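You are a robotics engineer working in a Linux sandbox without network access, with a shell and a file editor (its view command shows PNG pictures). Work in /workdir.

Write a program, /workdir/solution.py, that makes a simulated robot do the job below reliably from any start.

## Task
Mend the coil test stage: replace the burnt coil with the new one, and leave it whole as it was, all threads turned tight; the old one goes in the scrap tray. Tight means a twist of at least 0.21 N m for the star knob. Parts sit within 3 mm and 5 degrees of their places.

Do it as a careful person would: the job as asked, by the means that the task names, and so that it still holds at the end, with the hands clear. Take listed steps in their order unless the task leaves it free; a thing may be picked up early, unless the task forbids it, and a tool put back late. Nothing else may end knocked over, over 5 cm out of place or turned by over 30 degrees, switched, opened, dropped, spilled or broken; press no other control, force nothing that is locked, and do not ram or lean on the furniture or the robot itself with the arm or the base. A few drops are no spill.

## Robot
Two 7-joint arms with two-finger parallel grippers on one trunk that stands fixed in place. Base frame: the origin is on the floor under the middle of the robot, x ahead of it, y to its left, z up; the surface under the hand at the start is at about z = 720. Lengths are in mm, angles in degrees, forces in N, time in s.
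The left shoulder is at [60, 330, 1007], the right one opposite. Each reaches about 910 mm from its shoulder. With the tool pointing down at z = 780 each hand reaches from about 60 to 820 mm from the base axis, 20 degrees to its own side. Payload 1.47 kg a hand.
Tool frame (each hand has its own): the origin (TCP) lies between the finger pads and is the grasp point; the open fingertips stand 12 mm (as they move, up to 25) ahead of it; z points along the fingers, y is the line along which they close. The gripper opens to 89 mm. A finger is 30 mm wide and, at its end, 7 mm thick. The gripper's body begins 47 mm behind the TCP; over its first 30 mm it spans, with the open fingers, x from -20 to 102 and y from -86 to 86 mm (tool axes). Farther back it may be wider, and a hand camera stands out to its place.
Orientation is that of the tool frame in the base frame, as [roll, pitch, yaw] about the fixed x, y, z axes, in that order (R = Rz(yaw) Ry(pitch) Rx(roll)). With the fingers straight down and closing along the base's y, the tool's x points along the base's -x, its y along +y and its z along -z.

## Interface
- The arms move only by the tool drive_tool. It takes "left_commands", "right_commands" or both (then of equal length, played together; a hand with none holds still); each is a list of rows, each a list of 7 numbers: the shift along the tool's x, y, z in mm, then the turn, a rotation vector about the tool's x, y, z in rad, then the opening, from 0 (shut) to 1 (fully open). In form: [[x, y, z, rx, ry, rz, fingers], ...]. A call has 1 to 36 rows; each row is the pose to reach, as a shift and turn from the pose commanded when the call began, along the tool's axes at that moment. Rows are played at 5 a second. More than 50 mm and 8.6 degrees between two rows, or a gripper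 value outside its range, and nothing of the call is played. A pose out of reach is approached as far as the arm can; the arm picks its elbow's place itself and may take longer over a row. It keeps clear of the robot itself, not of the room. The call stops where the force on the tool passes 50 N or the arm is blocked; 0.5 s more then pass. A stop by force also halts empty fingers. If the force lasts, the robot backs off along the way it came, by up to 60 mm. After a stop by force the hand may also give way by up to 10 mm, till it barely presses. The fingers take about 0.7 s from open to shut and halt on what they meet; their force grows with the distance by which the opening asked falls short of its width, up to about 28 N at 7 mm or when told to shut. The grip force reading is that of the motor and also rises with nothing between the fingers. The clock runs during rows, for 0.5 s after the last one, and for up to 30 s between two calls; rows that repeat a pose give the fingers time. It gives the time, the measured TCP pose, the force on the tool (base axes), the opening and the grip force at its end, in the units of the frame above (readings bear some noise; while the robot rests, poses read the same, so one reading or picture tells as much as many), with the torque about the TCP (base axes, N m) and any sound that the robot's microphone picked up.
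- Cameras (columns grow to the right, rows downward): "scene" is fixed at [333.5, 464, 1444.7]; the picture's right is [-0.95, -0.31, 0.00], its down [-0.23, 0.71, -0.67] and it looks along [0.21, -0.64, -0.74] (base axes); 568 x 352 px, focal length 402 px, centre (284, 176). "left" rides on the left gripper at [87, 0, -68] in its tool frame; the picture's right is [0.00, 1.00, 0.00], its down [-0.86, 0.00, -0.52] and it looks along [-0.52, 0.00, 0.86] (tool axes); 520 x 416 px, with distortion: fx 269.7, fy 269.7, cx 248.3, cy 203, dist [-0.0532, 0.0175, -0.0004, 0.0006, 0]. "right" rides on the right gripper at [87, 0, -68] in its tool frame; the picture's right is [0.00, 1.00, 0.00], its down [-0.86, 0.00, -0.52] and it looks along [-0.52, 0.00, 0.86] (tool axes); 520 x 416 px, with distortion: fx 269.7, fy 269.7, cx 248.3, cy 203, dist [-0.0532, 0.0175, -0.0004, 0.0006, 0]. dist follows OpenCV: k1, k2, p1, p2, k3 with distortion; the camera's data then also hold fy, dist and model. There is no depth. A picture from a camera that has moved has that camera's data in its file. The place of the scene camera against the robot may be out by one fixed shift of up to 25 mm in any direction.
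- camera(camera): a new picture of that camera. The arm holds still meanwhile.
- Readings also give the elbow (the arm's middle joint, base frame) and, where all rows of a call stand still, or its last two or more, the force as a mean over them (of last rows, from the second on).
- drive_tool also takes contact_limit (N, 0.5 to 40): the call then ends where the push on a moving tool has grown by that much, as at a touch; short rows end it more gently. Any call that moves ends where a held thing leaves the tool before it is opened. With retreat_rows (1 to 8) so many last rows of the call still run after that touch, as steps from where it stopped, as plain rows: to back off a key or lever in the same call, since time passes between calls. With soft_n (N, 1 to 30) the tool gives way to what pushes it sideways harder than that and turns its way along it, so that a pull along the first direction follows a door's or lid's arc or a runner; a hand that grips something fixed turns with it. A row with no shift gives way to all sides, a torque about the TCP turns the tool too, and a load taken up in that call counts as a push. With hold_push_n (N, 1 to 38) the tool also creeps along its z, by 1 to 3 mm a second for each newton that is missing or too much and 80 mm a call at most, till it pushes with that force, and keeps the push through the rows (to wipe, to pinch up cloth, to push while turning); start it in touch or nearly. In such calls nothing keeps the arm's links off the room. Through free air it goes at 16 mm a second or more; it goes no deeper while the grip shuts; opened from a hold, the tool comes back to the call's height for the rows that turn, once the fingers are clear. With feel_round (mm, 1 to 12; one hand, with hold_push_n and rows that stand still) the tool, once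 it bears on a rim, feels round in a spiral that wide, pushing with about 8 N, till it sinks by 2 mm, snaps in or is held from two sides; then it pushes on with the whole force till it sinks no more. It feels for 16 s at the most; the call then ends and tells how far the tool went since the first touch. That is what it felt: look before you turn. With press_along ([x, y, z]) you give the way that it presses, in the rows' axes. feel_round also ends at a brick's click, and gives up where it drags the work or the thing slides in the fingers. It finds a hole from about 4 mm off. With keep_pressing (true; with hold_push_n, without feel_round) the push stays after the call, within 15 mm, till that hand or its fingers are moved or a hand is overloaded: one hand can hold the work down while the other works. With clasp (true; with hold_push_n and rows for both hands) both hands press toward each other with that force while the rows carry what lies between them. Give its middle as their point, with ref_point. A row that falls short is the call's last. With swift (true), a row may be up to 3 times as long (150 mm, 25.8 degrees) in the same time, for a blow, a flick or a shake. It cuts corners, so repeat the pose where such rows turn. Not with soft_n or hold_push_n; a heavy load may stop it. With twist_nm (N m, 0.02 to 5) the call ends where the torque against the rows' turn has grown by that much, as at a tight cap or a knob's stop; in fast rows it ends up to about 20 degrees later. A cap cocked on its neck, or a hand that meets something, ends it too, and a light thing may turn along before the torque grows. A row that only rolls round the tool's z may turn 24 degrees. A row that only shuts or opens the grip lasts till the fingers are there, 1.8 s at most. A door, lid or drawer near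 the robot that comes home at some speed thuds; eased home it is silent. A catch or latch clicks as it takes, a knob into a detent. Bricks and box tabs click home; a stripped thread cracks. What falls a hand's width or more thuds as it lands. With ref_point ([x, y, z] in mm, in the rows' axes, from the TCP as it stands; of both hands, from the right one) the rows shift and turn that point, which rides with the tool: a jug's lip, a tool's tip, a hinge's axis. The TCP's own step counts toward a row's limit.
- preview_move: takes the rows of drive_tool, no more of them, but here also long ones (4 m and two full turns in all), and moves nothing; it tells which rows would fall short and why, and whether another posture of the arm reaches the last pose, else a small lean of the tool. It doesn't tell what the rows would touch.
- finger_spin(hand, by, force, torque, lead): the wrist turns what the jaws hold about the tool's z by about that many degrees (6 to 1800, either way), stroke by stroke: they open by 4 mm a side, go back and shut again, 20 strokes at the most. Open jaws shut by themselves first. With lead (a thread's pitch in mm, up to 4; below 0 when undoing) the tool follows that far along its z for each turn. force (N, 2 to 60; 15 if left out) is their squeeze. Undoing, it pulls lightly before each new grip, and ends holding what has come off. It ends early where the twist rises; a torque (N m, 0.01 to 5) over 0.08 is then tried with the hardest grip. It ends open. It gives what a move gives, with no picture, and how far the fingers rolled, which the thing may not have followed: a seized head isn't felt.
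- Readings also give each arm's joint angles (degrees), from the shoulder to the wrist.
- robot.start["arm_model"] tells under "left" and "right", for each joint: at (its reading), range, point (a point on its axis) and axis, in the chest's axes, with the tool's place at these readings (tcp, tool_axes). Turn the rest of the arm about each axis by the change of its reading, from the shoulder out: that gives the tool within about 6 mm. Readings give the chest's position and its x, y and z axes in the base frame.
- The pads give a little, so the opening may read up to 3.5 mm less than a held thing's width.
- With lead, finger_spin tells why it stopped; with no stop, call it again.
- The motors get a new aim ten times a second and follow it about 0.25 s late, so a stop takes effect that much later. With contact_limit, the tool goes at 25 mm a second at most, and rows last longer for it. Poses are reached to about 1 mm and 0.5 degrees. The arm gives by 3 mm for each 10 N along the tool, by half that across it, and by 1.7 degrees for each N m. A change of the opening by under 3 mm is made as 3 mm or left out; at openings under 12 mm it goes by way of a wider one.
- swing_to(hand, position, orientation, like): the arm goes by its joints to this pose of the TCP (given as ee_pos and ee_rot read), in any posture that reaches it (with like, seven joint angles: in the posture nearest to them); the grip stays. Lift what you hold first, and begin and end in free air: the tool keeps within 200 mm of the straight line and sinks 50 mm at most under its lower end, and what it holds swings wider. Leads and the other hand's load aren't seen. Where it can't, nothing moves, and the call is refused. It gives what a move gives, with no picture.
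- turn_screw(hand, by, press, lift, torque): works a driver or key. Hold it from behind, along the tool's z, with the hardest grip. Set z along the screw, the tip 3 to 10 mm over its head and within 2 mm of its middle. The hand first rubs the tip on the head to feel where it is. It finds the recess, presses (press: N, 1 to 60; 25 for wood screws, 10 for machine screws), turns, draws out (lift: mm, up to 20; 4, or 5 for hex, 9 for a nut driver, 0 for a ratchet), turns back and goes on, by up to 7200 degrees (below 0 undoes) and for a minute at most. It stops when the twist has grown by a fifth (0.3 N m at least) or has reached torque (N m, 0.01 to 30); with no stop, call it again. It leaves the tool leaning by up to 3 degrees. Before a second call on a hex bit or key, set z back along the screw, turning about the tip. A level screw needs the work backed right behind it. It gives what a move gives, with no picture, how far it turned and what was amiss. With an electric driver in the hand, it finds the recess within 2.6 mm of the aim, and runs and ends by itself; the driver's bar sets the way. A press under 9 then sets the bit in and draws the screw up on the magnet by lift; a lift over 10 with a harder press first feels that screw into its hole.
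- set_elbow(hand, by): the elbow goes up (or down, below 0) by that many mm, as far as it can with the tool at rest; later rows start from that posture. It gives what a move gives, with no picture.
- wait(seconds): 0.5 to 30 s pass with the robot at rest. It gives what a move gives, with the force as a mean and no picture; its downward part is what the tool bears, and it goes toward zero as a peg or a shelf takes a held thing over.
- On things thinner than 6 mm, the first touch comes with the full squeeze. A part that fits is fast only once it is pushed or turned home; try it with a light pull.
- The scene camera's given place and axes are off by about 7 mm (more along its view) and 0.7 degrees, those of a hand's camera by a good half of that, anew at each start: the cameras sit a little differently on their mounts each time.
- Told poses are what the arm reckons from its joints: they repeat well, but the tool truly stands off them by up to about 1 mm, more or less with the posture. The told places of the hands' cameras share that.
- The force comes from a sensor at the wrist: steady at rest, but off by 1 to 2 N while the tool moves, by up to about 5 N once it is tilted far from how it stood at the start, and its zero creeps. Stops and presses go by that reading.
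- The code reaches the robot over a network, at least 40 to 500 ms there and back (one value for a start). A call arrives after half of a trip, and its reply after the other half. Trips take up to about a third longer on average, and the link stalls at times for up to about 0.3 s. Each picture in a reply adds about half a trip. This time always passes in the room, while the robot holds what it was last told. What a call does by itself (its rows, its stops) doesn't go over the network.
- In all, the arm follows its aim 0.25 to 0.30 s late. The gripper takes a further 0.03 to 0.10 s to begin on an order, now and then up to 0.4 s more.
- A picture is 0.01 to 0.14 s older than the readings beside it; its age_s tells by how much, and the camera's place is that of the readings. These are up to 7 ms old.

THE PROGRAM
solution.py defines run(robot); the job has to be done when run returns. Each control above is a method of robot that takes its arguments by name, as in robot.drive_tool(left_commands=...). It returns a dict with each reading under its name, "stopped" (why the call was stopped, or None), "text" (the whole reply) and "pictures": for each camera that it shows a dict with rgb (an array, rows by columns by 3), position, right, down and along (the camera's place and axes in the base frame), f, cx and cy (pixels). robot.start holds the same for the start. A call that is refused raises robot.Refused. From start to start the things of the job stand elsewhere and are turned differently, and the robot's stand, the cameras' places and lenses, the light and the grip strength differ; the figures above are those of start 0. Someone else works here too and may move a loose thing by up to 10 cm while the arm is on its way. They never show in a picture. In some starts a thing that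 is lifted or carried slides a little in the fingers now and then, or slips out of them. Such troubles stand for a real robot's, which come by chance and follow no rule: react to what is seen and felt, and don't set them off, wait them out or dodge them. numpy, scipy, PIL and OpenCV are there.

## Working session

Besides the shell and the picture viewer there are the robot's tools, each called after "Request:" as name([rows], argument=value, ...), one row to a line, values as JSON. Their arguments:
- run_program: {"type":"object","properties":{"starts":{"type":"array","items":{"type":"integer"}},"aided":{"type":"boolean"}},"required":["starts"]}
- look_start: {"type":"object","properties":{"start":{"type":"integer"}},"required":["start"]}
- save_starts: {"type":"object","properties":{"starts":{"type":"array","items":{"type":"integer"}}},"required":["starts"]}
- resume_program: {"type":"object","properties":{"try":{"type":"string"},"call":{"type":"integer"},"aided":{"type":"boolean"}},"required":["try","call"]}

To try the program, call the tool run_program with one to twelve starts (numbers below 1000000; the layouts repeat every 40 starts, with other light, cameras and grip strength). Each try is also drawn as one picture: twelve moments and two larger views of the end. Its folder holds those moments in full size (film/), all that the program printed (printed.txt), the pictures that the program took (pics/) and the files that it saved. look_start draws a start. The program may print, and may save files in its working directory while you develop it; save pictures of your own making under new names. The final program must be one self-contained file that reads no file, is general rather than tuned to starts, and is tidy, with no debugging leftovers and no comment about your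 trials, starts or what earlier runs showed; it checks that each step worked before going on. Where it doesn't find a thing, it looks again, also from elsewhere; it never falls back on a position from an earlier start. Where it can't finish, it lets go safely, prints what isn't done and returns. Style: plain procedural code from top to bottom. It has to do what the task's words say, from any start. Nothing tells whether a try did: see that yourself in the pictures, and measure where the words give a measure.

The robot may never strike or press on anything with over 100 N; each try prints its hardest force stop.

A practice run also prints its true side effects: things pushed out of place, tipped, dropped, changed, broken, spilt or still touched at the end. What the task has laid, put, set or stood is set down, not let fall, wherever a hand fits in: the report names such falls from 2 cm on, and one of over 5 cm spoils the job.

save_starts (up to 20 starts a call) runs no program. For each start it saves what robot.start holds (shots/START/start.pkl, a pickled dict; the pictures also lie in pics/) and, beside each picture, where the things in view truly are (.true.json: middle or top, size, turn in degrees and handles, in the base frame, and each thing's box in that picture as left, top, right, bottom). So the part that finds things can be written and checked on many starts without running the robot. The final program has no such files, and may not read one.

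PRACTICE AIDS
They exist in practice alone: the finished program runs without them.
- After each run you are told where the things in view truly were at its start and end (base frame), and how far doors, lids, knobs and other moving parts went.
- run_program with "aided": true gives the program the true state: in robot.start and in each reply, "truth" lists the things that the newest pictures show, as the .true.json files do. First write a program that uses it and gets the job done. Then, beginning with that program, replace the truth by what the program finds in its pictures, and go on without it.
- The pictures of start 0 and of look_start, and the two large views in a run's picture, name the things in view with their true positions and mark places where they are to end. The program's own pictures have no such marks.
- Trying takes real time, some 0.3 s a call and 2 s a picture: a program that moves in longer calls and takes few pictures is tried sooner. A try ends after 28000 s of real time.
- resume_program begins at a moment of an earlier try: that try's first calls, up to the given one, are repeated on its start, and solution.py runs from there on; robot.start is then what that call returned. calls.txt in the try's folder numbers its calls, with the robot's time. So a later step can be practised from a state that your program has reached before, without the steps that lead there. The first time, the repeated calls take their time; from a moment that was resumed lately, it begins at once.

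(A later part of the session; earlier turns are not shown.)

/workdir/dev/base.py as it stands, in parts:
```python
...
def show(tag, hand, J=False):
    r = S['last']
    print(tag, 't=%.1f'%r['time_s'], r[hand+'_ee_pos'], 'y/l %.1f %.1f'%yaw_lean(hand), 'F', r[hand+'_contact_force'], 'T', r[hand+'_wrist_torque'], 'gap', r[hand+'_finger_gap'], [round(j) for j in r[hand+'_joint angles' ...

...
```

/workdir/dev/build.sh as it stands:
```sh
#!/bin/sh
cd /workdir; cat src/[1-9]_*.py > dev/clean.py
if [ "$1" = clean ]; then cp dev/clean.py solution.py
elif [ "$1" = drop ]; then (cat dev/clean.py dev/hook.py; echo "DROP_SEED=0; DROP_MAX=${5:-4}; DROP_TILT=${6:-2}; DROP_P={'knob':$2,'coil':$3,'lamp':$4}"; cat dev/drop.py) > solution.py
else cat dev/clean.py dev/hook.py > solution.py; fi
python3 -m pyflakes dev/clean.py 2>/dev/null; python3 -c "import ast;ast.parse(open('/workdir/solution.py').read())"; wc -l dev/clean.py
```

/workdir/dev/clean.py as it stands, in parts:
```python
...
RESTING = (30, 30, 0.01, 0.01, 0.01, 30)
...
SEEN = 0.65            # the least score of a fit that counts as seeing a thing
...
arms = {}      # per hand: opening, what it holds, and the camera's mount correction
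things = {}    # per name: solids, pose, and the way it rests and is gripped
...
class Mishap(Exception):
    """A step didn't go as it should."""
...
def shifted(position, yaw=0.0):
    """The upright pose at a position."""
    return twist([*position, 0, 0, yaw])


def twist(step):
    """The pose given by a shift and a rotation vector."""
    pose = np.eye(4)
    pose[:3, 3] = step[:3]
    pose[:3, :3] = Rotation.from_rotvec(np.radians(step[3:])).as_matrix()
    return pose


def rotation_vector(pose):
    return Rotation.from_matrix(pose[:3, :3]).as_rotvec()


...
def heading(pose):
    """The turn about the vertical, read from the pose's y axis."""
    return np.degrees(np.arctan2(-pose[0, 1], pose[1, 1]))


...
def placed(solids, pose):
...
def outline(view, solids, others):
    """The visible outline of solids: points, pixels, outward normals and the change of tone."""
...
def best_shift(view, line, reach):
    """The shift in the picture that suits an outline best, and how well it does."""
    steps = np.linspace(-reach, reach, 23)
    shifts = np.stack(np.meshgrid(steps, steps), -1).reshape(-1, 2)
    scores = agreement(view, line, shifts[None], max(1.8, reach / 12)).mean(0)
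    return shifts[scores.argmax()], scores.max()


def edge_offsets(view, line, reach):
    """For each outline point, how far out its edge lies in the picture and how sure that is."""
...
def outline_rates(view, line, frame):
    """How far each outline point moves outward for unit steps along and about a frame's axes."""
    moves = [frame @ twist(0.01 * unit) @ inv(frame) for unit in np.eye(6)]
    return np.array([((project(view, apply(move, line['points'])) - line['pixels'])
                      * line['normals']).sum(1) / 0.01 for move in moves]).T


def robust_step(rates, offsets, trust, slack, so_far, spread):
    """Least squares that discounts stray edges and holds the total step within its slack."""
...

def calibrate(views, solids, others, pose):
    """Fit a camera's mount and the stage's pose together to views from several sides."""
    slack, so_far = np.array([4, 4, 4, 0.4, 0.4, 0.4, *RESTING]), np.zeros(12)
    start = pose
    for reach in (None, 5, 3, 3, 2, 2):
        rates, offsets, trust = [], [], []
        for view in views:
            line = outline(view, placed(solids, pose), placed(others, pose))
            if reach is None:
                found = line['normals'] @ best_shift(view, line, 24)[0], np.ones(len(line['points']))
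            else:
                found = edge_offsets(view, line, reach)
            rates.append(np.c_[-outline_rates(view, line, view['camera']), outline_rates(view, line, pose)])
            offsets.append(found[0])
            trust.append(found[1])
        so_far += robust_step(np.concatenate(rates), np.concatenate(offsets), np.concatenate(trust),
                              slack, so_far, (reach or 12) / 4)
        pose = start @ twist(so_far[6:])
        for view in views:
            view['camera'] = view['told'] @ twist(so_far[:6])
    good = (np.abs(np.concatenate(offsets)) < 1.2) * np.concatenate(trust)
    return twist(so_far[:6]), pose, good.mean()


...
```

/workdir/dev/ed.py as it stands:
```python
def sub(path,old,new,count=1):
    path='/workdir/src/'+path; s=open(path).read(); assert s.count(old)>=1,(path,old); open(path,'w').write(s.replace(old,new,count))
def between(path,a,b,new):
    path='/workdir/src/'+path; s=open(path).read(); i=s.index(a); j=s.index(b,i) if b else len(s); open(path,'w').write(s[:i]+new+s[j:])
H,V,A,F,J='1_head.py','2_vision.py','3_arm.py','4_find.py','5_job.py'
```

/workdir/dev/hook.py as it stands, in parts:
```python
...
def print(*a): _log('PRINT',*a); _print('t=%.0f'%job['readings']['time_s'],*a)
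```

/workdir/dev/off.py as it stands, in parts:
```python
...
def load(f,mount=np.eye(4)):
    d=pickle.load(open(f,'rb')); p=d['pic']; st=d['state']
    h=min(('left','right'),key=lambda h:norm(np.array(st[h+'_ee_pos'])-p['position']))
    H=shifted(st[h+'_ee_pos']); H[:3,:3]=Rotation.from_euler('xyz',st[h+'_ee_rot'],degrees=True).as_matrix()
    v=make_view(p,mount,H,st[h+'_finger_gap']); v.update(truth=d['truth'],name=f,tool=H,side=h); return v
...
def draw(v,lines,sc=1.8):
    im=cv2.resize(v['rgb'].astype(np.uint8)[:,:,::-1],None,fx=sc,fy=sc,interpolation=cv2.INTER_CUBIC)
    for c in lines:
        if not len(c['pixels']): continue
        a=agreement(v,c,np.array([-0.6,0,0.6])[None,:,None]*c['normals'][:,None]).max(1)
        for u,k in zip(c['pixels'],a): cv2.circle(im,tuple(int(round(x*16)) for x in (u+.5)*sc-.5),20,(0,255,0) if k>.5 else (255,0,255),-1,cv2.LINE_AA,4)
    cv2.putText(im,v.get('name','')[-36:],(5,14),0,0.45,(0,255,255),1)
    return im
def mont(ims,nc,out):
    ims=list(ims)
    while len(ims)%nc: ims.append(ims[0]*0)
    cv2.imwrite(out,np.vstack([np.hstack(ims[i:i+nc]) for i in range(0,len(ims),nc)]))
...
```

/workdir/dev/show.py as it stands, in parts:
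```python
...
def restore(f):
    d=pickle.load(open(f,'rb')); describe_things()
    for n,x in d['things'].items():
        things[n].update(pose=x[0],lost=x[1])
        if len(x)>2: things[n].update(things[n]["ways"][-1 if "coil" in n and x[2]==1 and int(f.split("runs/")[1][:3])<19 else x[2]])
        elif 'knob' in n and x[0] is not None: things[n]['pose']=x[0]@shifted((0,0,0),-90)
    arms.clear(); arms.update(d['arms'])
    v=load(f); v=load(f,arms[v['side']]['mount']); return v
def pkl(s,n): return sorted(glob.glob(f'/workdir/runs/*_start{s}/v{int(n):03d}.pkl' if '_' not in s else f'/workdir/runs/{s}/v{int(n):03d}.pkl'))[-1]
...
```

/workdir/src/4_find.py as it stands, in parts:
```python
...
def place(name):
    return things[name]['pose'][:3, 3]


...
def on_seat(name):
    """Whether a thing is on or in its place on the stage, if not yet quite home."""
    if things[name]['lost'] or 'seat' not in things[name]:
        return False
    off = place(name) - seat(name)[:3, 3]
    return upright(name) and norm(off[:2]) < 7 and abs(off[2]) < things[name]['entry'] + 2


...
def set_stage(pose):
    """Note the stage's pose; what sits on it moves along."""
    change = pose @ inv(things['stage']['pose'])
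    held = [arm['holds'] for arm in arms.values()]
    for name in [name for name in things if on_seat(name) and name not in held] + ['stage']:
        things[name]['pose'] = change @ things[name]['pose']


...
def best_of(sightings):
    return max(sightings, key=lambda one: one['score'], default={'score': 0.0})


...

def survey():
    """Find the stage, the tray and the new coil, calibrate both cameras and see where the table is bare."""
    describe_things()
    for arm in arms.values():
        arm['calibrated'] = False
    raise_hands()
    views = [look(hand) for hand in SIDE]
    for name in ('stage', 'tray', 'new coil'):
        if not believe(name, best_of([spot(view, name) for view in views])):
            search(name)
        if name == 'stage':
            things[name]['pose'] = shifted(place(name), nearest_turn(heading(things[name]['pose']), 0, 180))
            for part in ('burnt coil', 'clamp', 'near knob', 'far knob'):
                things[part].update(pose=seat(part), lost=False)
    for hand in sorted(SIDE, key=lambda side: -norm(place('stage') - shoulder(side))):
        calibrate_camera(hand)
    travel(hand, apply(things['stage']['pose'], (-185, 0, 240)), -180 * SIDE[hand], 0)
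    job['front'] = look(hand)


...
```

Request:
run_program(starts=[284,292,293,294,295,296,297,298,299,300,301,302], aided=true)

```text
start 284: the program ran to its end; ended at 825 s after 470 calls; force stops 0; side effects: none; picture: runs/025_start284/film.png
truly, at the start (base frame, mm): new coil middle [482.0, -138.0, 745.0], turned 38.0 degrees; coil clamp middle [615.0, 100.0, 799.0], turned -90.0 degrees; star knob middle [562.0, 100.0, 803.0], turned -90.0 degrees; star knob middle [668.0, 100.0, 803.0], turned -90.0 degrees; burnt coil middle [615.0, 100.0, 761.0], turned -90.0 degrees; scrap top [548.0, 348.0, 724.0], turned -105.0 degrees; scrap tray middle [548.0, 348.0, 735.0], turned -105.0 degrees; terminal block middle [545.0, -315.0, 741.0], turned -90.0 degrees; red magnet middle [465.0, 650.0, 730.0], turned -90.0 degrees; thumb nut middle [595.0, 655.0, 727.0], turned -90.0 degrees
truly, at the end (base frame, mm): new coil middle [615.0, 101.0, 761.0], turned 90.0 degrees; coil clamp middle [616.0, 100.0, 799.0], turned -90.0 degrees; star knob middle [562.0, 100.0, 803.0], turned 79.0 degrees; star knob middle [668.0, 100.0, 803.0], turned 90.0 degrees; terminal block middle [545.0, -315.0, 741.0], turned -90.0 degrees; blue relay middle [545.0, -375.0, 744.0], turned 0.0 degrees; blue relay middle [615.0, -315.0, 744.0], turned -90.0 degrees; left parts holder middle [580.0, -345.0, 728.0], turned -90.0 degrees; yellow fuse middle [615.0, -375.0, 741.0], turned 0.0 degrees; leaflet middle [842.0, 95.0, 853.0], turned -81.0 degrees
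t=654 The far knob is tight at 0.37 N m.
t=810 The near knob is tight at 0.34 N m.
t=824 The stage is mended.

start 292: the program ran to its end; ended at 802 s after 475 calls; force stops 0; side effects: none; picture: runs/025_start292/film.png
truly, at the start (base frame, mm): new coil middle [568.0, -164.0, 745.0], turned 28.0 degrees; coil clamp middle [615.0, 50.0, 799.0], turned -90.0 degrees; star knob middle [562.0, 50.0, 803.0], turned -90.0 degrees; star knob middle [668.0, 50.0, 803.0], turned -90.0 degrees; burnt coil middle [615.0, 50.0, 761.0], turned -90.0 degrees; scrap top [616.0, 307.0, 724.0], turned -103.0 degrees; scrap tray middle [616.0, 307.0, 735.0], turned -103.0 degrees; leaflet middle [830.0, 58.0, 853.0], turned -85.0 degrees
truly, at the end (base frame, mm): new coil middle [615.0, 49.0, 761.0], turned 90.0 degrees; coil clamp middle [615.0, 49.0, 799.0], turned -90.0 degrees; star knob middle [562.0, 50.0, 803.0], turned 75.0 degrees; star knob middle [668.0, 50.0, 803.0], turned 78.0 degrees; burnt coil middle [617.0, 305.0, 749.0], turned -90.0 degrees; scrap top [616.0, 307.0, 724.0], turned -103.0 degrees; terminal block middle [545.0, -365.0, 741.0], turned -90.0 degrees; scrap tray middle [616.0, 307.0, 735.0], turned -103.0 degrees; blue relay middle [615.0, -365.0, 744.0], turned -90.0 degrees; blue relay middle [545.0, -425.0, 744.0], turned 0.0 degrees; left parts holder middle [580.0, -395.0, 728.0], turned -90.0 degrees; yellow fuse middle [615.0, -425.0, 741.0], turned 0.0 degrees; leaflet middle [830.0, 58.0, 853.0], turned -85.0 degrees
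t=631 The far knob is tight at 0.38 N m.
t=788 The near knob is tight at 0.34 N m.
t=801 The stage is mended.

start 293: the program ran to its end; ended at 1201 s after 569 calls; force stops 0; side effects: none; picture: runs/025_start293/film.png
truly, at the start (base frame, mm): new coil middle [671.0, -272.0, 745.0], turned 18.0 degrees; coil clamp middle [665.0, -50.0, 799.0], turned -90.0 degrees; star knob middle [612.0, -50.0, 803.0], turned -90.0 degrees; star knob middle [718.0, -50.0, 803.0], turned -90.0 degrees; burnt coil middle [665.0, -50.0, 761.0], turned -90.0 degrees; scrap top [565.0, 185.0, 724.0], turned -85.0 degrees; scrap tray middle [565.0, 185.0, 735.0], turned -85.0 degrees
truly, at the end (base frame, mm): new coil middle [666.0, -50.0, 761.0], turned 90.0 degrees; coil clamp middle [666.0, -50.0, 799.0], turned -90.0 degrees; star knob middle [612.0, -50.0, 803.0], turned -15.0 degrees; star knob middle [718.0, -50.0, 803.0], turned -105.0 degrees; burnt coil middle [563.0, 184.0, 749.0], turned -90.0 degrees; scrap top [565.0, 185.0, 724.0], turned -85.0 degrees; scrap tray middle [565.0, 185.0, 735.0], turned -85.0 degrees; terminal block middle [595.0, -465.0, 741.0], turned -90.0 degrees; blue relay middle [665.0, -465.0, 744.0], turned -90.0 degrees; blue relay middle [595.0, -525.0, 744.0], turned 0.0 degrees; left parts holder middle [630.0, -495.0, 728.0], turned -90.0 degrees; yellow fuse middle [665.0, -525.0, 741.0], turned 0.0 degrees
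t=1023 The far knob is tight at 0.35 N m.
t=1185 The near knob is tight at 0.38 N m.
t=1201 The stage is mended.

start 294: the program ran to its end; ended at 1127 s after 572 calls; force stops 0; side effects: none; picture: runs/025_start294/film.png
truly, at the start (base frame, mm): new coil middle [613.0, -244.0, 745.0], turned 111.0 degrees; coil clamp middle [665.0, 50.0, 799.0], turned -90.0 degrees; star knob middle [612.0, 50.0, 803.0], turned -90.0 degrees; star knob middle [718.0, 50.0, 803.0], turned -90.0 degrees; burnt coil middle [665.0, 50.0, 761.0], turned -90.0 degrees; scrap top [502.0, 232.0, 724.0], turned -80.0 degrees; scrap tray middle [502.0, 232.0, 735.0], turned -80.0 degrees
truly, at the end (base frame, mm): new coil middle [665.0, 50.0, 761.0], turned 90.0 degrees; coil clamp middle [666.0, 50.0, 799.0], turned -90.0 degrees; star knob middle [612.0, 50.0, 803.0], turned 78.0 degrees; star knob middle [718.0, 50.0, 803.0], turned -33.0 degrees; burnt coil middle [503.0, 235.0, 749.0], turned -90.0 degrees; scrap tray middle [502.0, 232.0, 735.0], turned -80.0 degrees; terminal block middle [595.0, -365.0, 741.0], turned -90.0 degrees; blue relay middle [595.0, -425.0, 744.0], turned 0.0 degrees; blue relay middle [665.0, -365.0, 744.0], turned -90.0 degrees; left parts holder middle [630.0, -395.0, 728.0], turned -90.0 degrees; yellow fuse middle [665.0, -425.0, 741.0], turned 0.0 degrees
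t=958 The far knob is tight at 0.36 N m.
t=1112 The near knob is tight at 0.34 N m.
t=1126 The stage is mended.

start 295: the program ran to its end; ended at 1030 s after 583 calls; force stops 0; side effects: none; picture: runs/025_start295/film.png
truly, at the start (base frame, mm): new coil middle [456.0, 16.0, 745.0], turned 34.0 degrees; coil clamp middle [665.0, -50.0, 799.0], turned -90.0 degrees; star knob middle [612.0, -50.0, 803.0], turned -90.0 degrees; star knob middle [718.0, -50.0, 803.0], turned -90.0 degrees; burnt coil middle [665.0, -50.0, 761.0], turned -90.0 degrees; scrap top [554.0, 165.0, 724.0], turned -81.0 degrees; scrap tray middle [554.0, 165.0, 735.0], turned -81.0 degrees
truly, at the end (base frame, mm): new coil middle [664.0, -50.0, 761.0], turned -90.0 degrees; coil clamp middle [666.0, -50.0, 799.0], turned -90.0 degrees; star knob middle [612.0, -50.0, 803.0], turned 24.0 degrees; star knob middle [718.0, -50.0, 803.0], turned -111.0 degrees; burnt coil middle [554.0, 167.0, 749.0], turned -90.0 degrees; scrap top [554.0, 165.0, 724.0], turned -81.0 degrees; scrap tray middle [554.0, 165.0, 735.0], turned -81.0 degrees; terminal block middle [595.0, -465.0, 741.0], turned -90.0 degrees; blue relay middle [665.0, -465.0, 744.0], turned -90.0 degrees; blue relay middle [595.0, -525.0, 744.0], turned 0.0 degrees; left parts holder middle [630.0, -495.0, 728.0], turned -90.0 degrees; yellow fuse middle [665.0, -525.0, 741.0], turned 0.0 degrees
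t=868 The far knob is tight at 0.38 N m.
t=1018 The near knob is tight at 0.37 N m.
t=1030 The stage is mended.

start 296: the program ran to its end; ended at 830 s after 467 calls; force stops 0; side effects: none; picture: runs/025_start296/film.png
truly, at the start (base frame, mm): new coil middle [558.0, -259.0, 745.0], turned 157.0 degrees; coil clamp middle [615.0, -50.0, 799.0], turned -90.0 degrees; star knob middle [562.0, -50.0, 803.0], turned -90.0 degrees; star knob middle [668.0, -50.0, 803.0], turned -90.0 degrees; burnt coil middle [615.0, -50.0, 761.0], turned -90.0 degrees; scrap top [622.0, 210.0, 724.0], turned -113.0 degrees; scrap tray middle [622.0, 210.0, 735.0], turned -113.0 degrees; terminal block middle [545.0, -465.0, 741.0], turned -90.0 degrees
truly, at the end (base frame, mm): new coil middle [615.0, -50.0, 761.0], turned 90.0 degrees; coil clamp middle [616.0, -49.0, 799.0], turned -90.0 degrees; star knob middle [562.0, -50.0, 803.0], turned -9.0 degrees; star knob middle [668.0, -50.0, 803.0], turned -14.0 degrees; burnt coil middle [622.0, 210.0, 749.0], turned -90.0 degrees; scrap top [622.0, 210.0, 724.0], turned -113.0 degrees; scrap tray middle [622.0, 210.0, 735.0], turned -113.0 degrees; terminal block middle [545.0, -465.0, 741.0], turned -90.0 degrees; blue relay middle [615.0, -465.0, 744.0], turned -90.0 degrees; blue relay middle [545.0, -525.0, 744.0], turned 0.0 degrees; left parts holder middle [580.0, -495.0, 728.0], turned -90.0 degrees; leaflet middle [821.0, -114.0, 853.0], turned -88.0 degrees; yellow fuse middle [615.0, -525.0, 741.0], turned 0.0 degrees
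t=673 The far knob is tight at 0.35 N m.
t=817 The near knob is tight at 0.38 N m.
t=830 The stage is mended.

start 297: the program ran to its end; ended at 1054 s after 569 calls; force stops 0; side effects: none; picture: runs/025_start297/film.png
truly, at the start (base frame, mm): new coil middle [594.0, -226.0, 745.0], turned 70.0 degrees; coil clamp middle [665.0, -50.0, 799.0], turned -90.0 degrees; star knob middle [612.0, -50.0, 803.0], turned -90.0 degrees; star knob middle [718.0, -50.0, 803.0], turned -90.0 degrees; burnt coil middle [665.0, -50.0, 761.0], turned -90.0 degrees; scrap top [598.0, 182.0, 724.0], turned -94.0 degrees; terminal block middle [595.0, -465.0, 741.0], turned -90.0 degrees; scrap tray middle [598.0, 182.0, 735.0], turned -94.0 degrees
truly, at the end (base frame, mm): new coil middle [665.0, -49.0, 761.0], turned 90.0 degrees; coil clamp middle [665.0, -50.0, 799.0], turned -90.0 degrees; star knob middle [612.0, -50.0, 803.0], turned -11.0 degrees; star knob middle [718.0, -50.0, 803.0], turned -104.0 degrees; burnt coil middle [598.0, 182.0, 749.0], turned -90.0 degrees; scrap top [598.0, 182.0, 724.0], turned -94.0 degrees; scrap tray middle [598.0, 182.0, 735.0], turned -94.0 degrees; terminal block middle [595.0, -465.0, 741.0], turned -90.0 degrees; blue relay middle [665.0, -465.0, 744.0], turned -90.0 degrees; blue relay middle [595.0, -525.0, 744.0], turned 0.0 degrees; left parts holder middle [630.0, -495.0, 728.0], turned -90.0 degrees; yellow fuse middle [665.0, -525.0, 741.0], turned 0.0 degrees
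t=895 The far knob is tight at 0.34 N m.
t=1042 The near knob is tight at 0.36 N m.
t=1054 The stage is mended.

start 298: the program ran to its end; ended at 1183 s after 567 calls; force stops 0; side effects: none; picture: runs/025_start298/film.png
truly, at the start (base frame, mm): new coil middle [529.0, -182.0, 745.0], turned -92.0 degrees; coil clamp middle [665.0, -50.0, 799.0], turned -90.0 degrees; star knob middle [612.0, -50.0, 803.0], turned -90.0 degrees; star knob middle [718.0, -50.0, 803.0], turned -90.0 degrees; burnt coil middle [665.0, -50.0, 761.0], turned -90.0 degrees; scrap top [666.0, 206.0, 724.0], turned -81.0 degrees; terminal block middle [595.0, -465.0, 741.0], turned -90.0 degrees; blue relay middle [665.0, -465.0, 744.0], turned -90.0 degrees; blue relay middle [595.0, -525.0, 744.0], turned 0.0 degrees; left parts holder middle [630.0, -495.0, 728.0], turned -90.0 degrees; yellow fuse middle [665.0, -525.0, 741.0], turned 0.0 degrees; scrap tray middle [666.0, 206.0, 735.0], turned -81.0 degrees
truly, at the end (base frame, mm): new coil middle [665.0, -50.0, 761.0], turned -90.0 degrees; coil clamp middle [665.0, -50.0, 799.0], turned -90.0 degrees; star knob middle [612.0, -50.0, 803.0], turned -14.0 degrees; star knob middle [718.0, -50.0, 803.0], turned -107.0 degrees; burnt coil middle [665.0, 206.0, 749.0], turned -90.0 degrees; scrap top [666.0, 206.0, 724.0], turned -81.0 degrees; scrap tray middle [666.0, 206.0, 735.0], turned -81.0 degrees; terminal block middle [595.0, -465.0, 741.0], turned -90.0 degrees; blue relay middle [665.0, -465.0, 744.0], turned -90.0 degrees; blue relay middle [595.0, -525.0, 744.0], turned 0.0 degrees; left parts holder middle [630.0, -495.0, 728.0], turned -90.0 degrees; yellow fuse middle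 [665.0, -525.0, 741.0], turned 0.0 degrees
t=1008 The far knob is tight at 0.38 N m.
t=1168 The near knob is tight at 0.37 N m.
t=1183 The stage is mended.

start 299: the program ran to its end; ended at 796 s after 468 calls; force stops 0; side effects: none; picture: runs/025_start299/film.png
truly, at the start (base frame, mm): new coil middle [468.0, 30.0, 745.0], turned -76.0 degrees; coil clamp middle [615.0, 100.0, 799.0], turned -90.0 degrees; star knob middle [562.0, 100.0, 803.0], turned -90.0 degrees; star knob middle [668.0, 100.0, 803.0], turned -90.0 degrees; burnt coil middle [615.0, 100.0, 761.0], turned -90.0 degrees; scrap top [580.0, 356.0, 724.0], turned -115.0 degrees; terminal block middle [545.0, -315.0, 741.0], turned -90.0 degrees; blue relay middle [615.0, -315.0, 744.0], turned -90.0 degrees; scrap tray middle [580.0, 356.0, 735.0], turned -115.0 degrees; blue relay middle [545.0, -375.0, 744.0], turned 0.0 degrees; left parts holder middle [580.0, -345.0, 728.0], turned -90.0 degrees; leaflet middle [833.0, 72.0, 853.0], turned -91.0 degrees
truly, at the end (base frame, mm): new coil middle [616.0, 100.0, 761.0], turned -90.0 degrees; coil clamp middle [615.0, 100.0, 799.0], turned -90.0 degrees; star knob middle [562.0, 100.0, 803.0], turned 80.0 degrees; star knob middle [668.0, 100.0, 803.0], turned 84.0 degrees; burnt coil middle [582.0, 357.0, 749.0], turned -90.0 degrees; scrap top [580.0, 356.0, 724.0], turned -115.0 degrees; terminal block middle [545.0, -315.0, 741.0], turned -90.0 degrees; blue relay middle [545.0, -375.0, 744.0], turned 0.0 degrees; blue relay middle [615.0, -315.0, 744.0], turned -90.0 degrees; left parts holder middle [580.0, -345.0, 728.0], turned -90.0 degrees; scrap tray middle [580.0, 356.0, 735.0], turned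 -115.0 degrees; yellow fuse middle [615.0, -375.0, 741.0], turned 0.0 degrees; leaflet middle [833.0, 72.0, 853.0], turned -91.0 degrees
t=624 The far knob is tight at 0.36 N m.
t=784 The near knob is tight at 0.35 N m.
t=796 The stage is mended.

start 300: the program ran to its end; ended at 526 s after 241 calls; force stops 0; side effects: none; picture: runs/025_start300/film.png
truly, at the start (base frame, mm): new coil middle [608.0, -228.0, 745.0], turned 75.0 degrees; coil clamp middle [615.0, 0.0, 799.0], turned -90.0 degrees; star knob middle [562.0, 0.0, 803.0], turned -90.0 degrees; star knob middle [668.0, 0.0, 803.0], turned -90.0 degrees; burnt coil middle [615.0, 0.0, 761.0], turned -90.0 degrees; scrap top [549.0, 239.0, 724.0], turned -61.0 degrees; scrap tray middle [549.0, 239.0, 735.0], turned -61.0 degrees; terminal block middle [545.0, -415.0, 741.0], turned -90.0 degrees; blue relay middle [615.0, -415.0, 744.0], turned -90.0 degrees; blue relay middle [545.0, -475.0, 744.0], turned 0.0 degrees; left parts holder middle [580.0, -445.0, 728.0], turned -90.0 degrees
truly, at the end (base frame, mm): new coil middle [608.0, -228.0, 745.0], turned 75.0 degrees; coil clamp middle [615.0, 0.0, 799.0], turned -90.0 degrees; star knob middle [562.0, 0.0, 803.0], turned -90.0 degrees; star knob middle [668.0, 0.0, 803.0], turned -90.0 degrees; burnt coil middle [615.0, 0.0, 761.0], turned -90.0 degrees; scrap top [549.0, 239.0, 724.0], turned -61.0 degrees; scrap tray middle [549.0, 239.0, 735.0], turned -61.0 degrees; terminal block middle [545.0, -415.0, 741.0], turned -90.0 degrees; blue relay middle [615.0, -415.0, 744.0], turned -90.0 degrees; blue relay middle [545.0, -475.0, 744.0], turned 0.0 degrees; left parts holder middle [580.0, -445.0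, 728.0], turned -90.0 degrees; yellow fuse middle [615.0, -475.0, 741.0], turned 0.0 degrees
t=66 Trouble: the right camera's views of the stage don't agree.
t=113 Trouble: the right camera's views of the stage don't agree.
t=159 Trouble: the right camera's views of the stage don't agree.
t=229 Trouble: the right camera's views of the stage don't agree.
t=300 Trouble: the right camera's views of the stage don't agree.
t=369 Trouble: the right camera's views of the stage don't agree.
t=439 Trouble: the right camera's views of the stage don't agree.
t=511 Trouble: the right camera's views of the stage don't agree.
t=526 Not done: find the stage, the tray and the new coil; take the near knob off; take the far knob off; take the clamp off; put the burnt coil in the tray; seat the new coil; put the clamp back; screw the far knob tight; screw the near knob tight.

start 301: the program ran to its end; ended at 856 s after 465 calls; force stops 0; side effects: none; picture: runs/025_start301/film.png
truly, at the start (base frame, mm): new coil middle [721.0, -185.0, 745.0], turned 26.0 degrees; coil clamp middle [615.0, 0.0, 799.0], turned -90.0 degrees; star knob middle [562.0, 0.0, 803.0], turned -90.0 degrees; star knob middle [668.0, 0.0, 803.0], turned -90.0 degrees; burnt coil middle [615.0, 0.0, 761.0], turned -90.0 degrees; scrap top [514.0, 261.0, 724.0], turned -119.0 degrees; scrap tray middle [514.0, 261.0, 735.0], turned -119.0 degrees; leaflet middle [832.0, 83.0, 853.0], turned -88.0 degrees; red magnet middle [465.0, 550.0, 730.0], turned -90.0 degrees
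truly, at the end (base frame, mm): new coil middle [615.0, 0.0, 761.0], turned 90.0 degrees; coil clamp middle [615.0, 0.0, 799.0], turned -90.0 degrees; star knob middle [562.0, 0.0, 803.0], turned -7.0 degrees; star knob middle [668.0, 0.0, 803.0], turned -9.0 degrees; burnt coil middle [513.0, 261.0, 749.0], turned -90.0 degrees; scrap top [514.0, 261.0, 724.0], turned -119.0 degrees; scrap tray middle [514.0, 261.0, 735.0], turned -119.0 degrees; terminal block middle [545.0, -415.0, 741.0], turned -90.0 degrees; blue relay middle [615.0, -415.0, 744.0], turned -90.0 degrees; blue relay middle [545.0, -475.0, 744.0], turned 0.0 degrees; left parts holder middle [580.0, -445.0, 728.0], turned -90.0 degrees; yellow fuse middle [615.0, -475.0, 741.0], turned 0.0 degrees; red magnet middle [465.0, 550.0, 730.0], turned -90.0 degrees; leaflet middle [832.0, 83.0, 853.0], turned -88.0 degrees
t=690 The far knob is tight at 0.33 N m.
t=842 The near knob is tight at 0.35 N m.
t=856 The stage is mended.

start 302: the program ran to its end; ended at 776 s after 474 calls; force stops 0; side effects: none; picture: runs/025_start302/film.png
truly, at the start (base frame, mm): new coil middle [571.0, -243.0, 745.0], turned -176.0 degrees; coil clamp middle [615.0, 0.0, 799.0], turned -90.0 degrees; star knob middle [562.0, 0.0, 803.0], turned -90.0 degrees; star knob middle [668.0, 0.0, 803.0], turned -90.0 degrees; burnt coil middle [615.0, 0.0, 761.0], turned -90.0 degrees; scrap top [603.0, 255.0, 724.0], turned -68.0 degrees; scrap tray middle [603.0, 255.0, 735.0], turned -68.0 degrees; terminal block middle [545.0, -415.0, 741.0], turned -90.0 degrees; blue relay middle [615.0, -415.0, 744.0], turned -90.0 degrees
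truly, at the end (base frame, mm): new coil middle [615.0, 0.0, 761.0], turned 89.0 degrees; coil clamp middle [616.0, 0.0, 799.0], turned -90.0 degrees; star knob middle [562.0, 0.0, 803.0], turned -8.0 degrees; star knob middle [668.0, 0.0, 803.0], turned -10.0 degrees; burnt coil middle [605.0, 254.0, 749.0], turned -90.0 degrees; scrap top [603.0, 255.0, 724.0], turned -68.0 degrees; scrap tray middle [603.0, 255.0, 735.0], turned -68.0 degrees; terminal block middle [545.0, -415.0, 741.0], turned -90.0 degrees; blue relay middle [615.0, -415.0, 744.0], turned -90.0 degrees; blue relay middle [545.0, -475.0, 744.0], turned 0.0 degrees; left parts holder middle [580.0, -445.0, 728.0], turned -90.0 degrees; yellow fuse middle [615.0, -475.0, 741.0], turned 0.0 degrees
t=609 The far knob is tight at 0.34 N m.
t=764 The near knob is tight at 0.43 N m.
t=776 The stage is mended.
```

```bash
cd /workdir; export OMP_NUM_THREADS=1 OPENBLAS_NUM_THREADS=1; grep -E "LOOK|SEE|PRINT" runs/025_start300/log.txt | head -24 | cut -c1-200; cat > dev/calv.py <<'EOF'
exec(open('/workdir/dev/show.py').read().split("if __name__")[0])
def calrun(run,first):
    restore(pkl(run,first)); views=[load(pkl(run,first+i)) for i in range(4)]
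    parts = [solid for name in things if on_seat(name) for solid in placed(things[name]['solids'], shifted(things[name]['seat']))]
    centred = [solid for solid in parts if solid['material'] == 'brass']; loose = [solid for solid in parts if solid['material'] != 'brass']
    mount, pose, score = calibrate(views, things['stage']['solids'] + centred, loose, things['stage']['pose'])
    return views,mount,pose,score,centred,loose
if __name__=='__main__':
    views,mount,pose,score,centred,loose=calrun(sys.argv[1],int(sys.argv[2]))
    print(mount[:3,3].round(2),np.degrees(rotation_vector(mount)).round(2),pose[:3,3].round(1),heading(pose),score)
    mont([draw(v,[outline(v,placed(things['stage']['solids']+centred,pose),placed(loose,pose))],1.7) for v in views],2,'dev/o.png')
EOF
python3 dev/calv.py 025_start300 3
```

```text
   5.0 LOOK v001 right stage None
   6.4 LOOK v002 left stage None
   6.4   SEE v002 spot stage 0.79 ([615.2, 11.6, 720.0], 0.4, 'tilt', 0.0) TRUE [] 2.5s
   6.4   SEE v002 spot stage 0.88 ([613.7, -4.7, 720.0], 179.7, 'tilt', 0.0) TRUE [] 1.4s
   6.4   SEE v002 spot tray 0.00  TRUE [([549.0, 239.0, 735.0], -61.0, 0)] 0.0s
   6.4   SEE v002 spot tray 0.87 ([545.1, 236.8, 720.0], 28.9, 'tilt', 0.0) TRUE [([549.0, 239.0, 735.0], -61.0, 0)] 0.4s
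   6.4   SEE v002 spot new coil 0.79 ([609.5, -221.2, 745.0], 165.2, 'tilt', 0.0) TRUE [([608.0, -228.0, 745.0], 75.0, 0)] 11.5s
   6.4   SEE v002 spot new coil 0.00  TRUE [([608.0, -228.0, 745.0], 75.0, 0)] 0.3s
  31.5 LOOK v003 left stage ([613.7, -4.7], -0.31)
  36.9 LOOK v004 left stage ([613.7, -4.7], -0.31)
  39.4 LOOK v005 left stage ([613.7, -4.7], -0.31)
  43.2 LOOK v006 left stage ([613.7, -4.7], -0.31)
  54.2 LOOK v007 right stage ([615.4, 0.3], 0.14)
  59.7 LOOK v008 right stage ([615.4, 0.3], 0.14)
  62.3 LOOK v009 right stage ([615.4, 0.3], 0.14)
  66.2 LOOK v010 right stage ([615.4, 0.3], 0.14)
  66.2 PRINT Trouble: the right camera's views of the stage don't agree.
  77.2 LOOK v011 right stage None
  78.6 LOOK v012 left stage None
  78.6   SEE v012 spot stage 0.79 ([614.8, 11.6, 720.0], -179.6, 'tilt', 0.0) TRUE [] 3.0s
  78.6   SEE v012 spot stage 0.88 ([617.0, 0.0, 720.0], 0.2, 'tilt', 0.0) TRUE [] 1.7s
  78.6   SEE v012 spot tray 0.00  TRUE [([549.0, 239.0, 735.0], -61.0, 0)] 0.0s
  78.6   SEE v012 spot tray 0.88 ([547.4, 239.6, 720.0], 29.6, 'tilt', 0.0) TRUE [([549.0, 239.0, 735.0], -61.0, 0)] 0.5s
  78.6   SEE v012 spot new coil 0.78 ([608.6, -220.8, 745.0], 164.7, 'tilt', 0.0) TRUE [([608.0, -228.0, 745.0], 75.0, 0)] 6.5s
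[0.44 0.2  4.45] [-0.32  0.3  -0.18] [6.154e+02 3.000e-01 7.200e+02] 0.14207028386326453 0.878350421208855
```

View /workdir/dev/o.png

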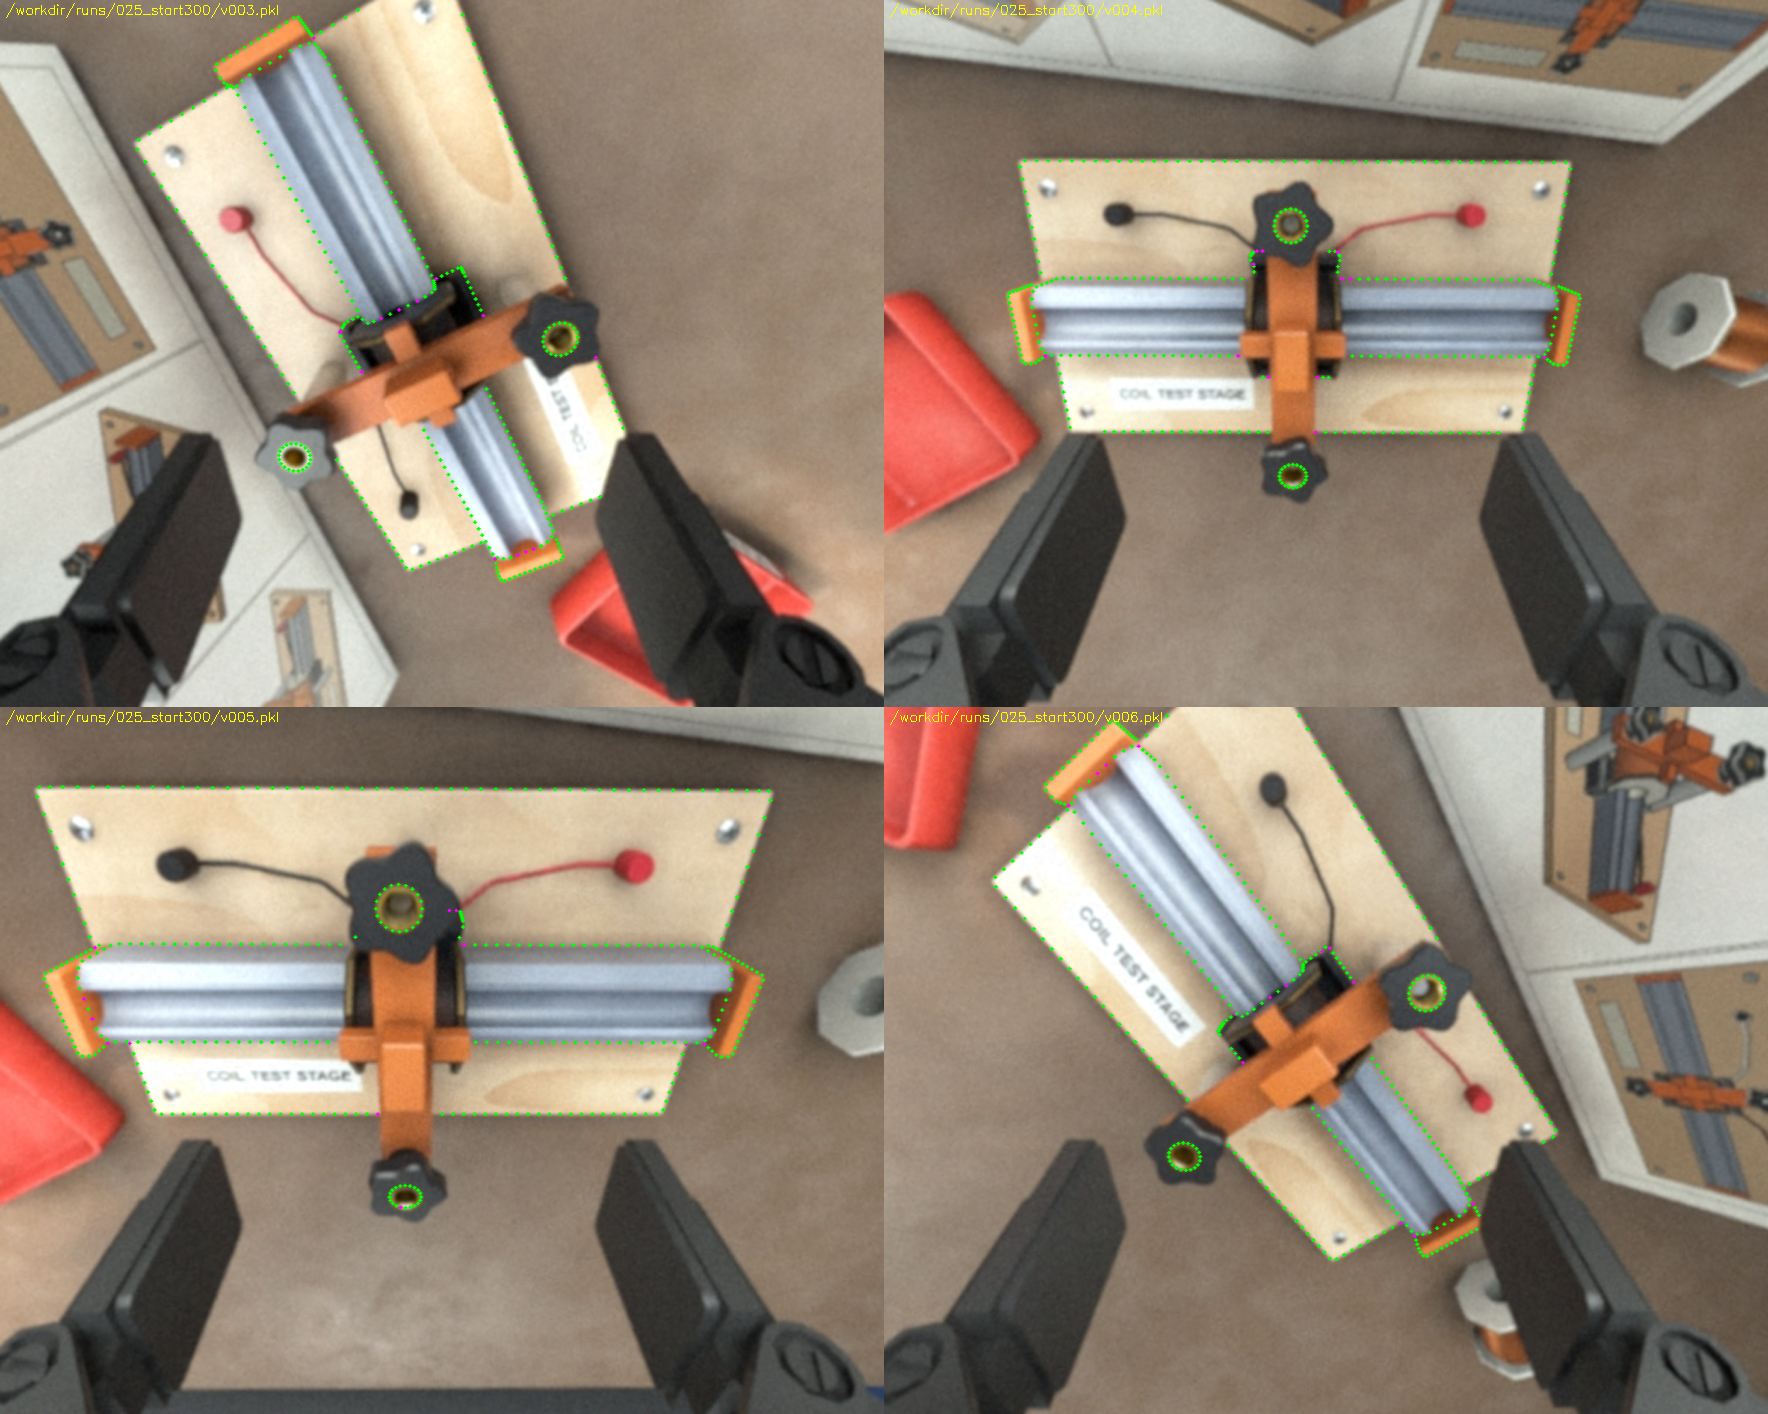

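```bash
cd /workdir; export OMP_NUM_THREADS=1 OPENBLAS_NUM_THREADS=1; sed -i 's/,1.7) for v/,1.3) for v/' dev/calv.py; python3 dev/calv.py 025_start300 7
```

```text
[-4.75  3.11  8.95] [ 0.37 -0.53 -0.  ] [615.9   1.1 720. ] 0.26426131660262264 0.37785847322342586
```

View /workdir/dev/o.png

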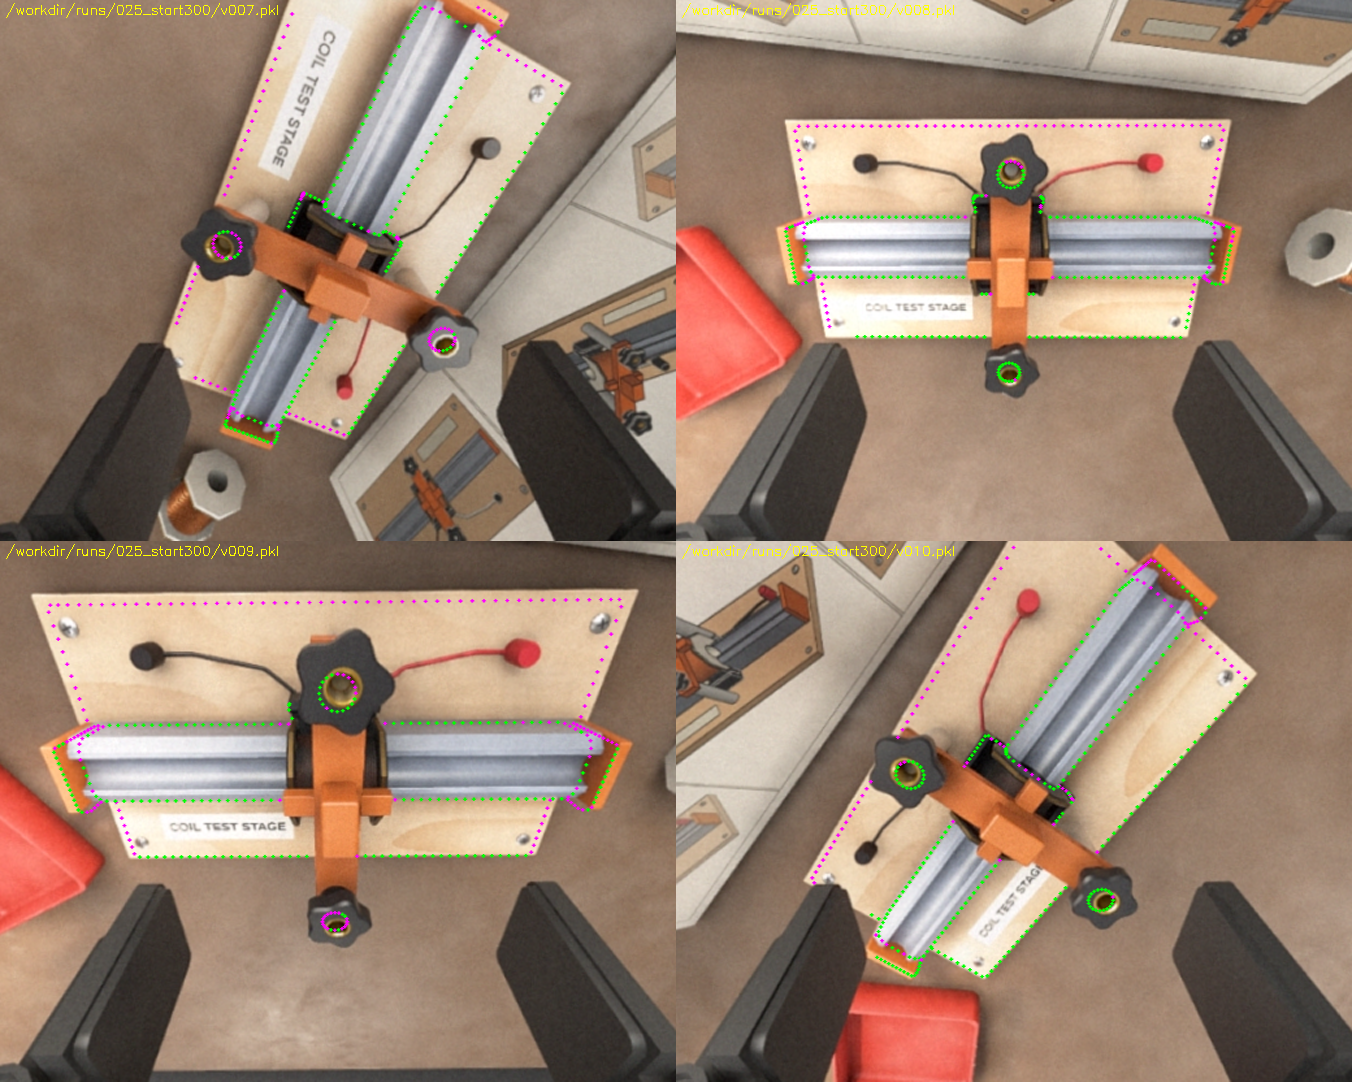

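```bash
cd /workdir; export OMP_NUM_THREADS=1 OPENBLAS_NUM_THREADS=1; cat > /tmp/e.py <<'EOF'
exec(open('/workdir/dev/ed.py').read())
between(V,"def calibrate(",None,'''def calibrate(views, solids, others, start, ahead):
    """Fit a camera's mount and the stage's pose together to views from several sides: these and a score.

    The fit begins with the camera some way ahead of its told place.
    """
    slack, so_far = np.array([4, 4, 8, 0.4, 0.4, 0.4, *RESTING]), ahead * np.eye(12)[2]
    for reach in (None, 8, 5, 3, 3, 2, 2):
        pose, rates, offsets, trust = start @ twist(so_far[6:]), [], [], []
        for view in views:
            view['camera'] = view['told'] @ twist(so_far[:6])
            line = outline(view, placed(solids, pose), placed(others, pose))
            if reach is None:
                found = line['normals'] @ best_shift(view, line, 24)[0], np.ones(len(line['points']))
            else:
                found = edge_offsets(view, line, reach)
            rates.append(np.c_[-outline_rates(view, line, view['camera']), outline_rates(view, line, pose)])
            offsets.append(found[0])
            trust.append(found[1])
        so_far += robust_step(np.concatenate(rates), np.concatenate(offsets), np.concatenate(trust),
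                              slack, so_far, (reach or 12) / 4)
    good = (np.abs(np.concatenate(offsets)) < 1.2) * np.concatenate(trust)
    return {'mount': twist(so_far[:6]), 'pose': start @ twist(so_far[6:]), 'score': good.mean()}


''')
between(F,"    mount, pose, score = calibrate(","def survey",'''    found = best_of([calibrate(views, things['stage']['solids'] + centred, loose, things['stage']['pose'], ahead)
                     for ahead in (0, -10, 10, -20, 20)])
    if found['score'] < SEEN:
        raise Mishap(f"the {hand} camera's views of the stage don't agree")
    arms[hand].update(mount=found['mount'], calibrated=True)
    set_stage(found['pose'])


''')
EOF
python3 /tmp/e.py; sh dev/build.sh; cat > dev/calv.py <<'EOF'
exec(open('/workdir/dev/show.py').read().split("if __name__")[0])
import re
def calrun(run,first):
    restore(pkl(run,first)); views=[load(pkl(run,first+i)) for i in range(4)]
    parts = [solid for name in things if on_seat(name) for solid in placed(things[name]['solids'], shifted(things[name]['seat']))]
    centred = [solid for solid in parts if solid['material'] == 'brass']; loose = [solid for solid in parts if solid['material'] != 'brass']
    return [calibrate(views, things['stage']['solids'] + centred, loose, things['stage']['pose'],a) for a in (0,-10,10,-20,20)]
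for r in sorted(sum([glob.glob(f'/workdir/runs/{p}*') for p in sys.argv[1:]],[])):
    L=open(r+'/log.txt').read()
    ns=[int(x) for x in re.findall(r'calibrate_camera.*\n.*LOOK v(\d+)',L)][:8]
    for first in ns[::4]:
        t0=time.time(); R=calrun(r.split('/')[-1],first); b=best_of(R)
        print(r[-12:],first,b['mount'][:3,3].round(1),np.degrees(rotation_vector(b['mount'])).round(2),b['pose'][:2,3].round(1),[round(float(x['score']),2) for x in R],'%.1fs'%(time.time()-t0),flush=True)
EOF
python3 dev/calv.py 025 > /tmp/c1.txt & python3 dev/calv.py 024 > /tmp/c2.txt; wait; cat /tmp/c1.txt /tmp/c2.txt
```

```text
1420 dev/clean.py
```

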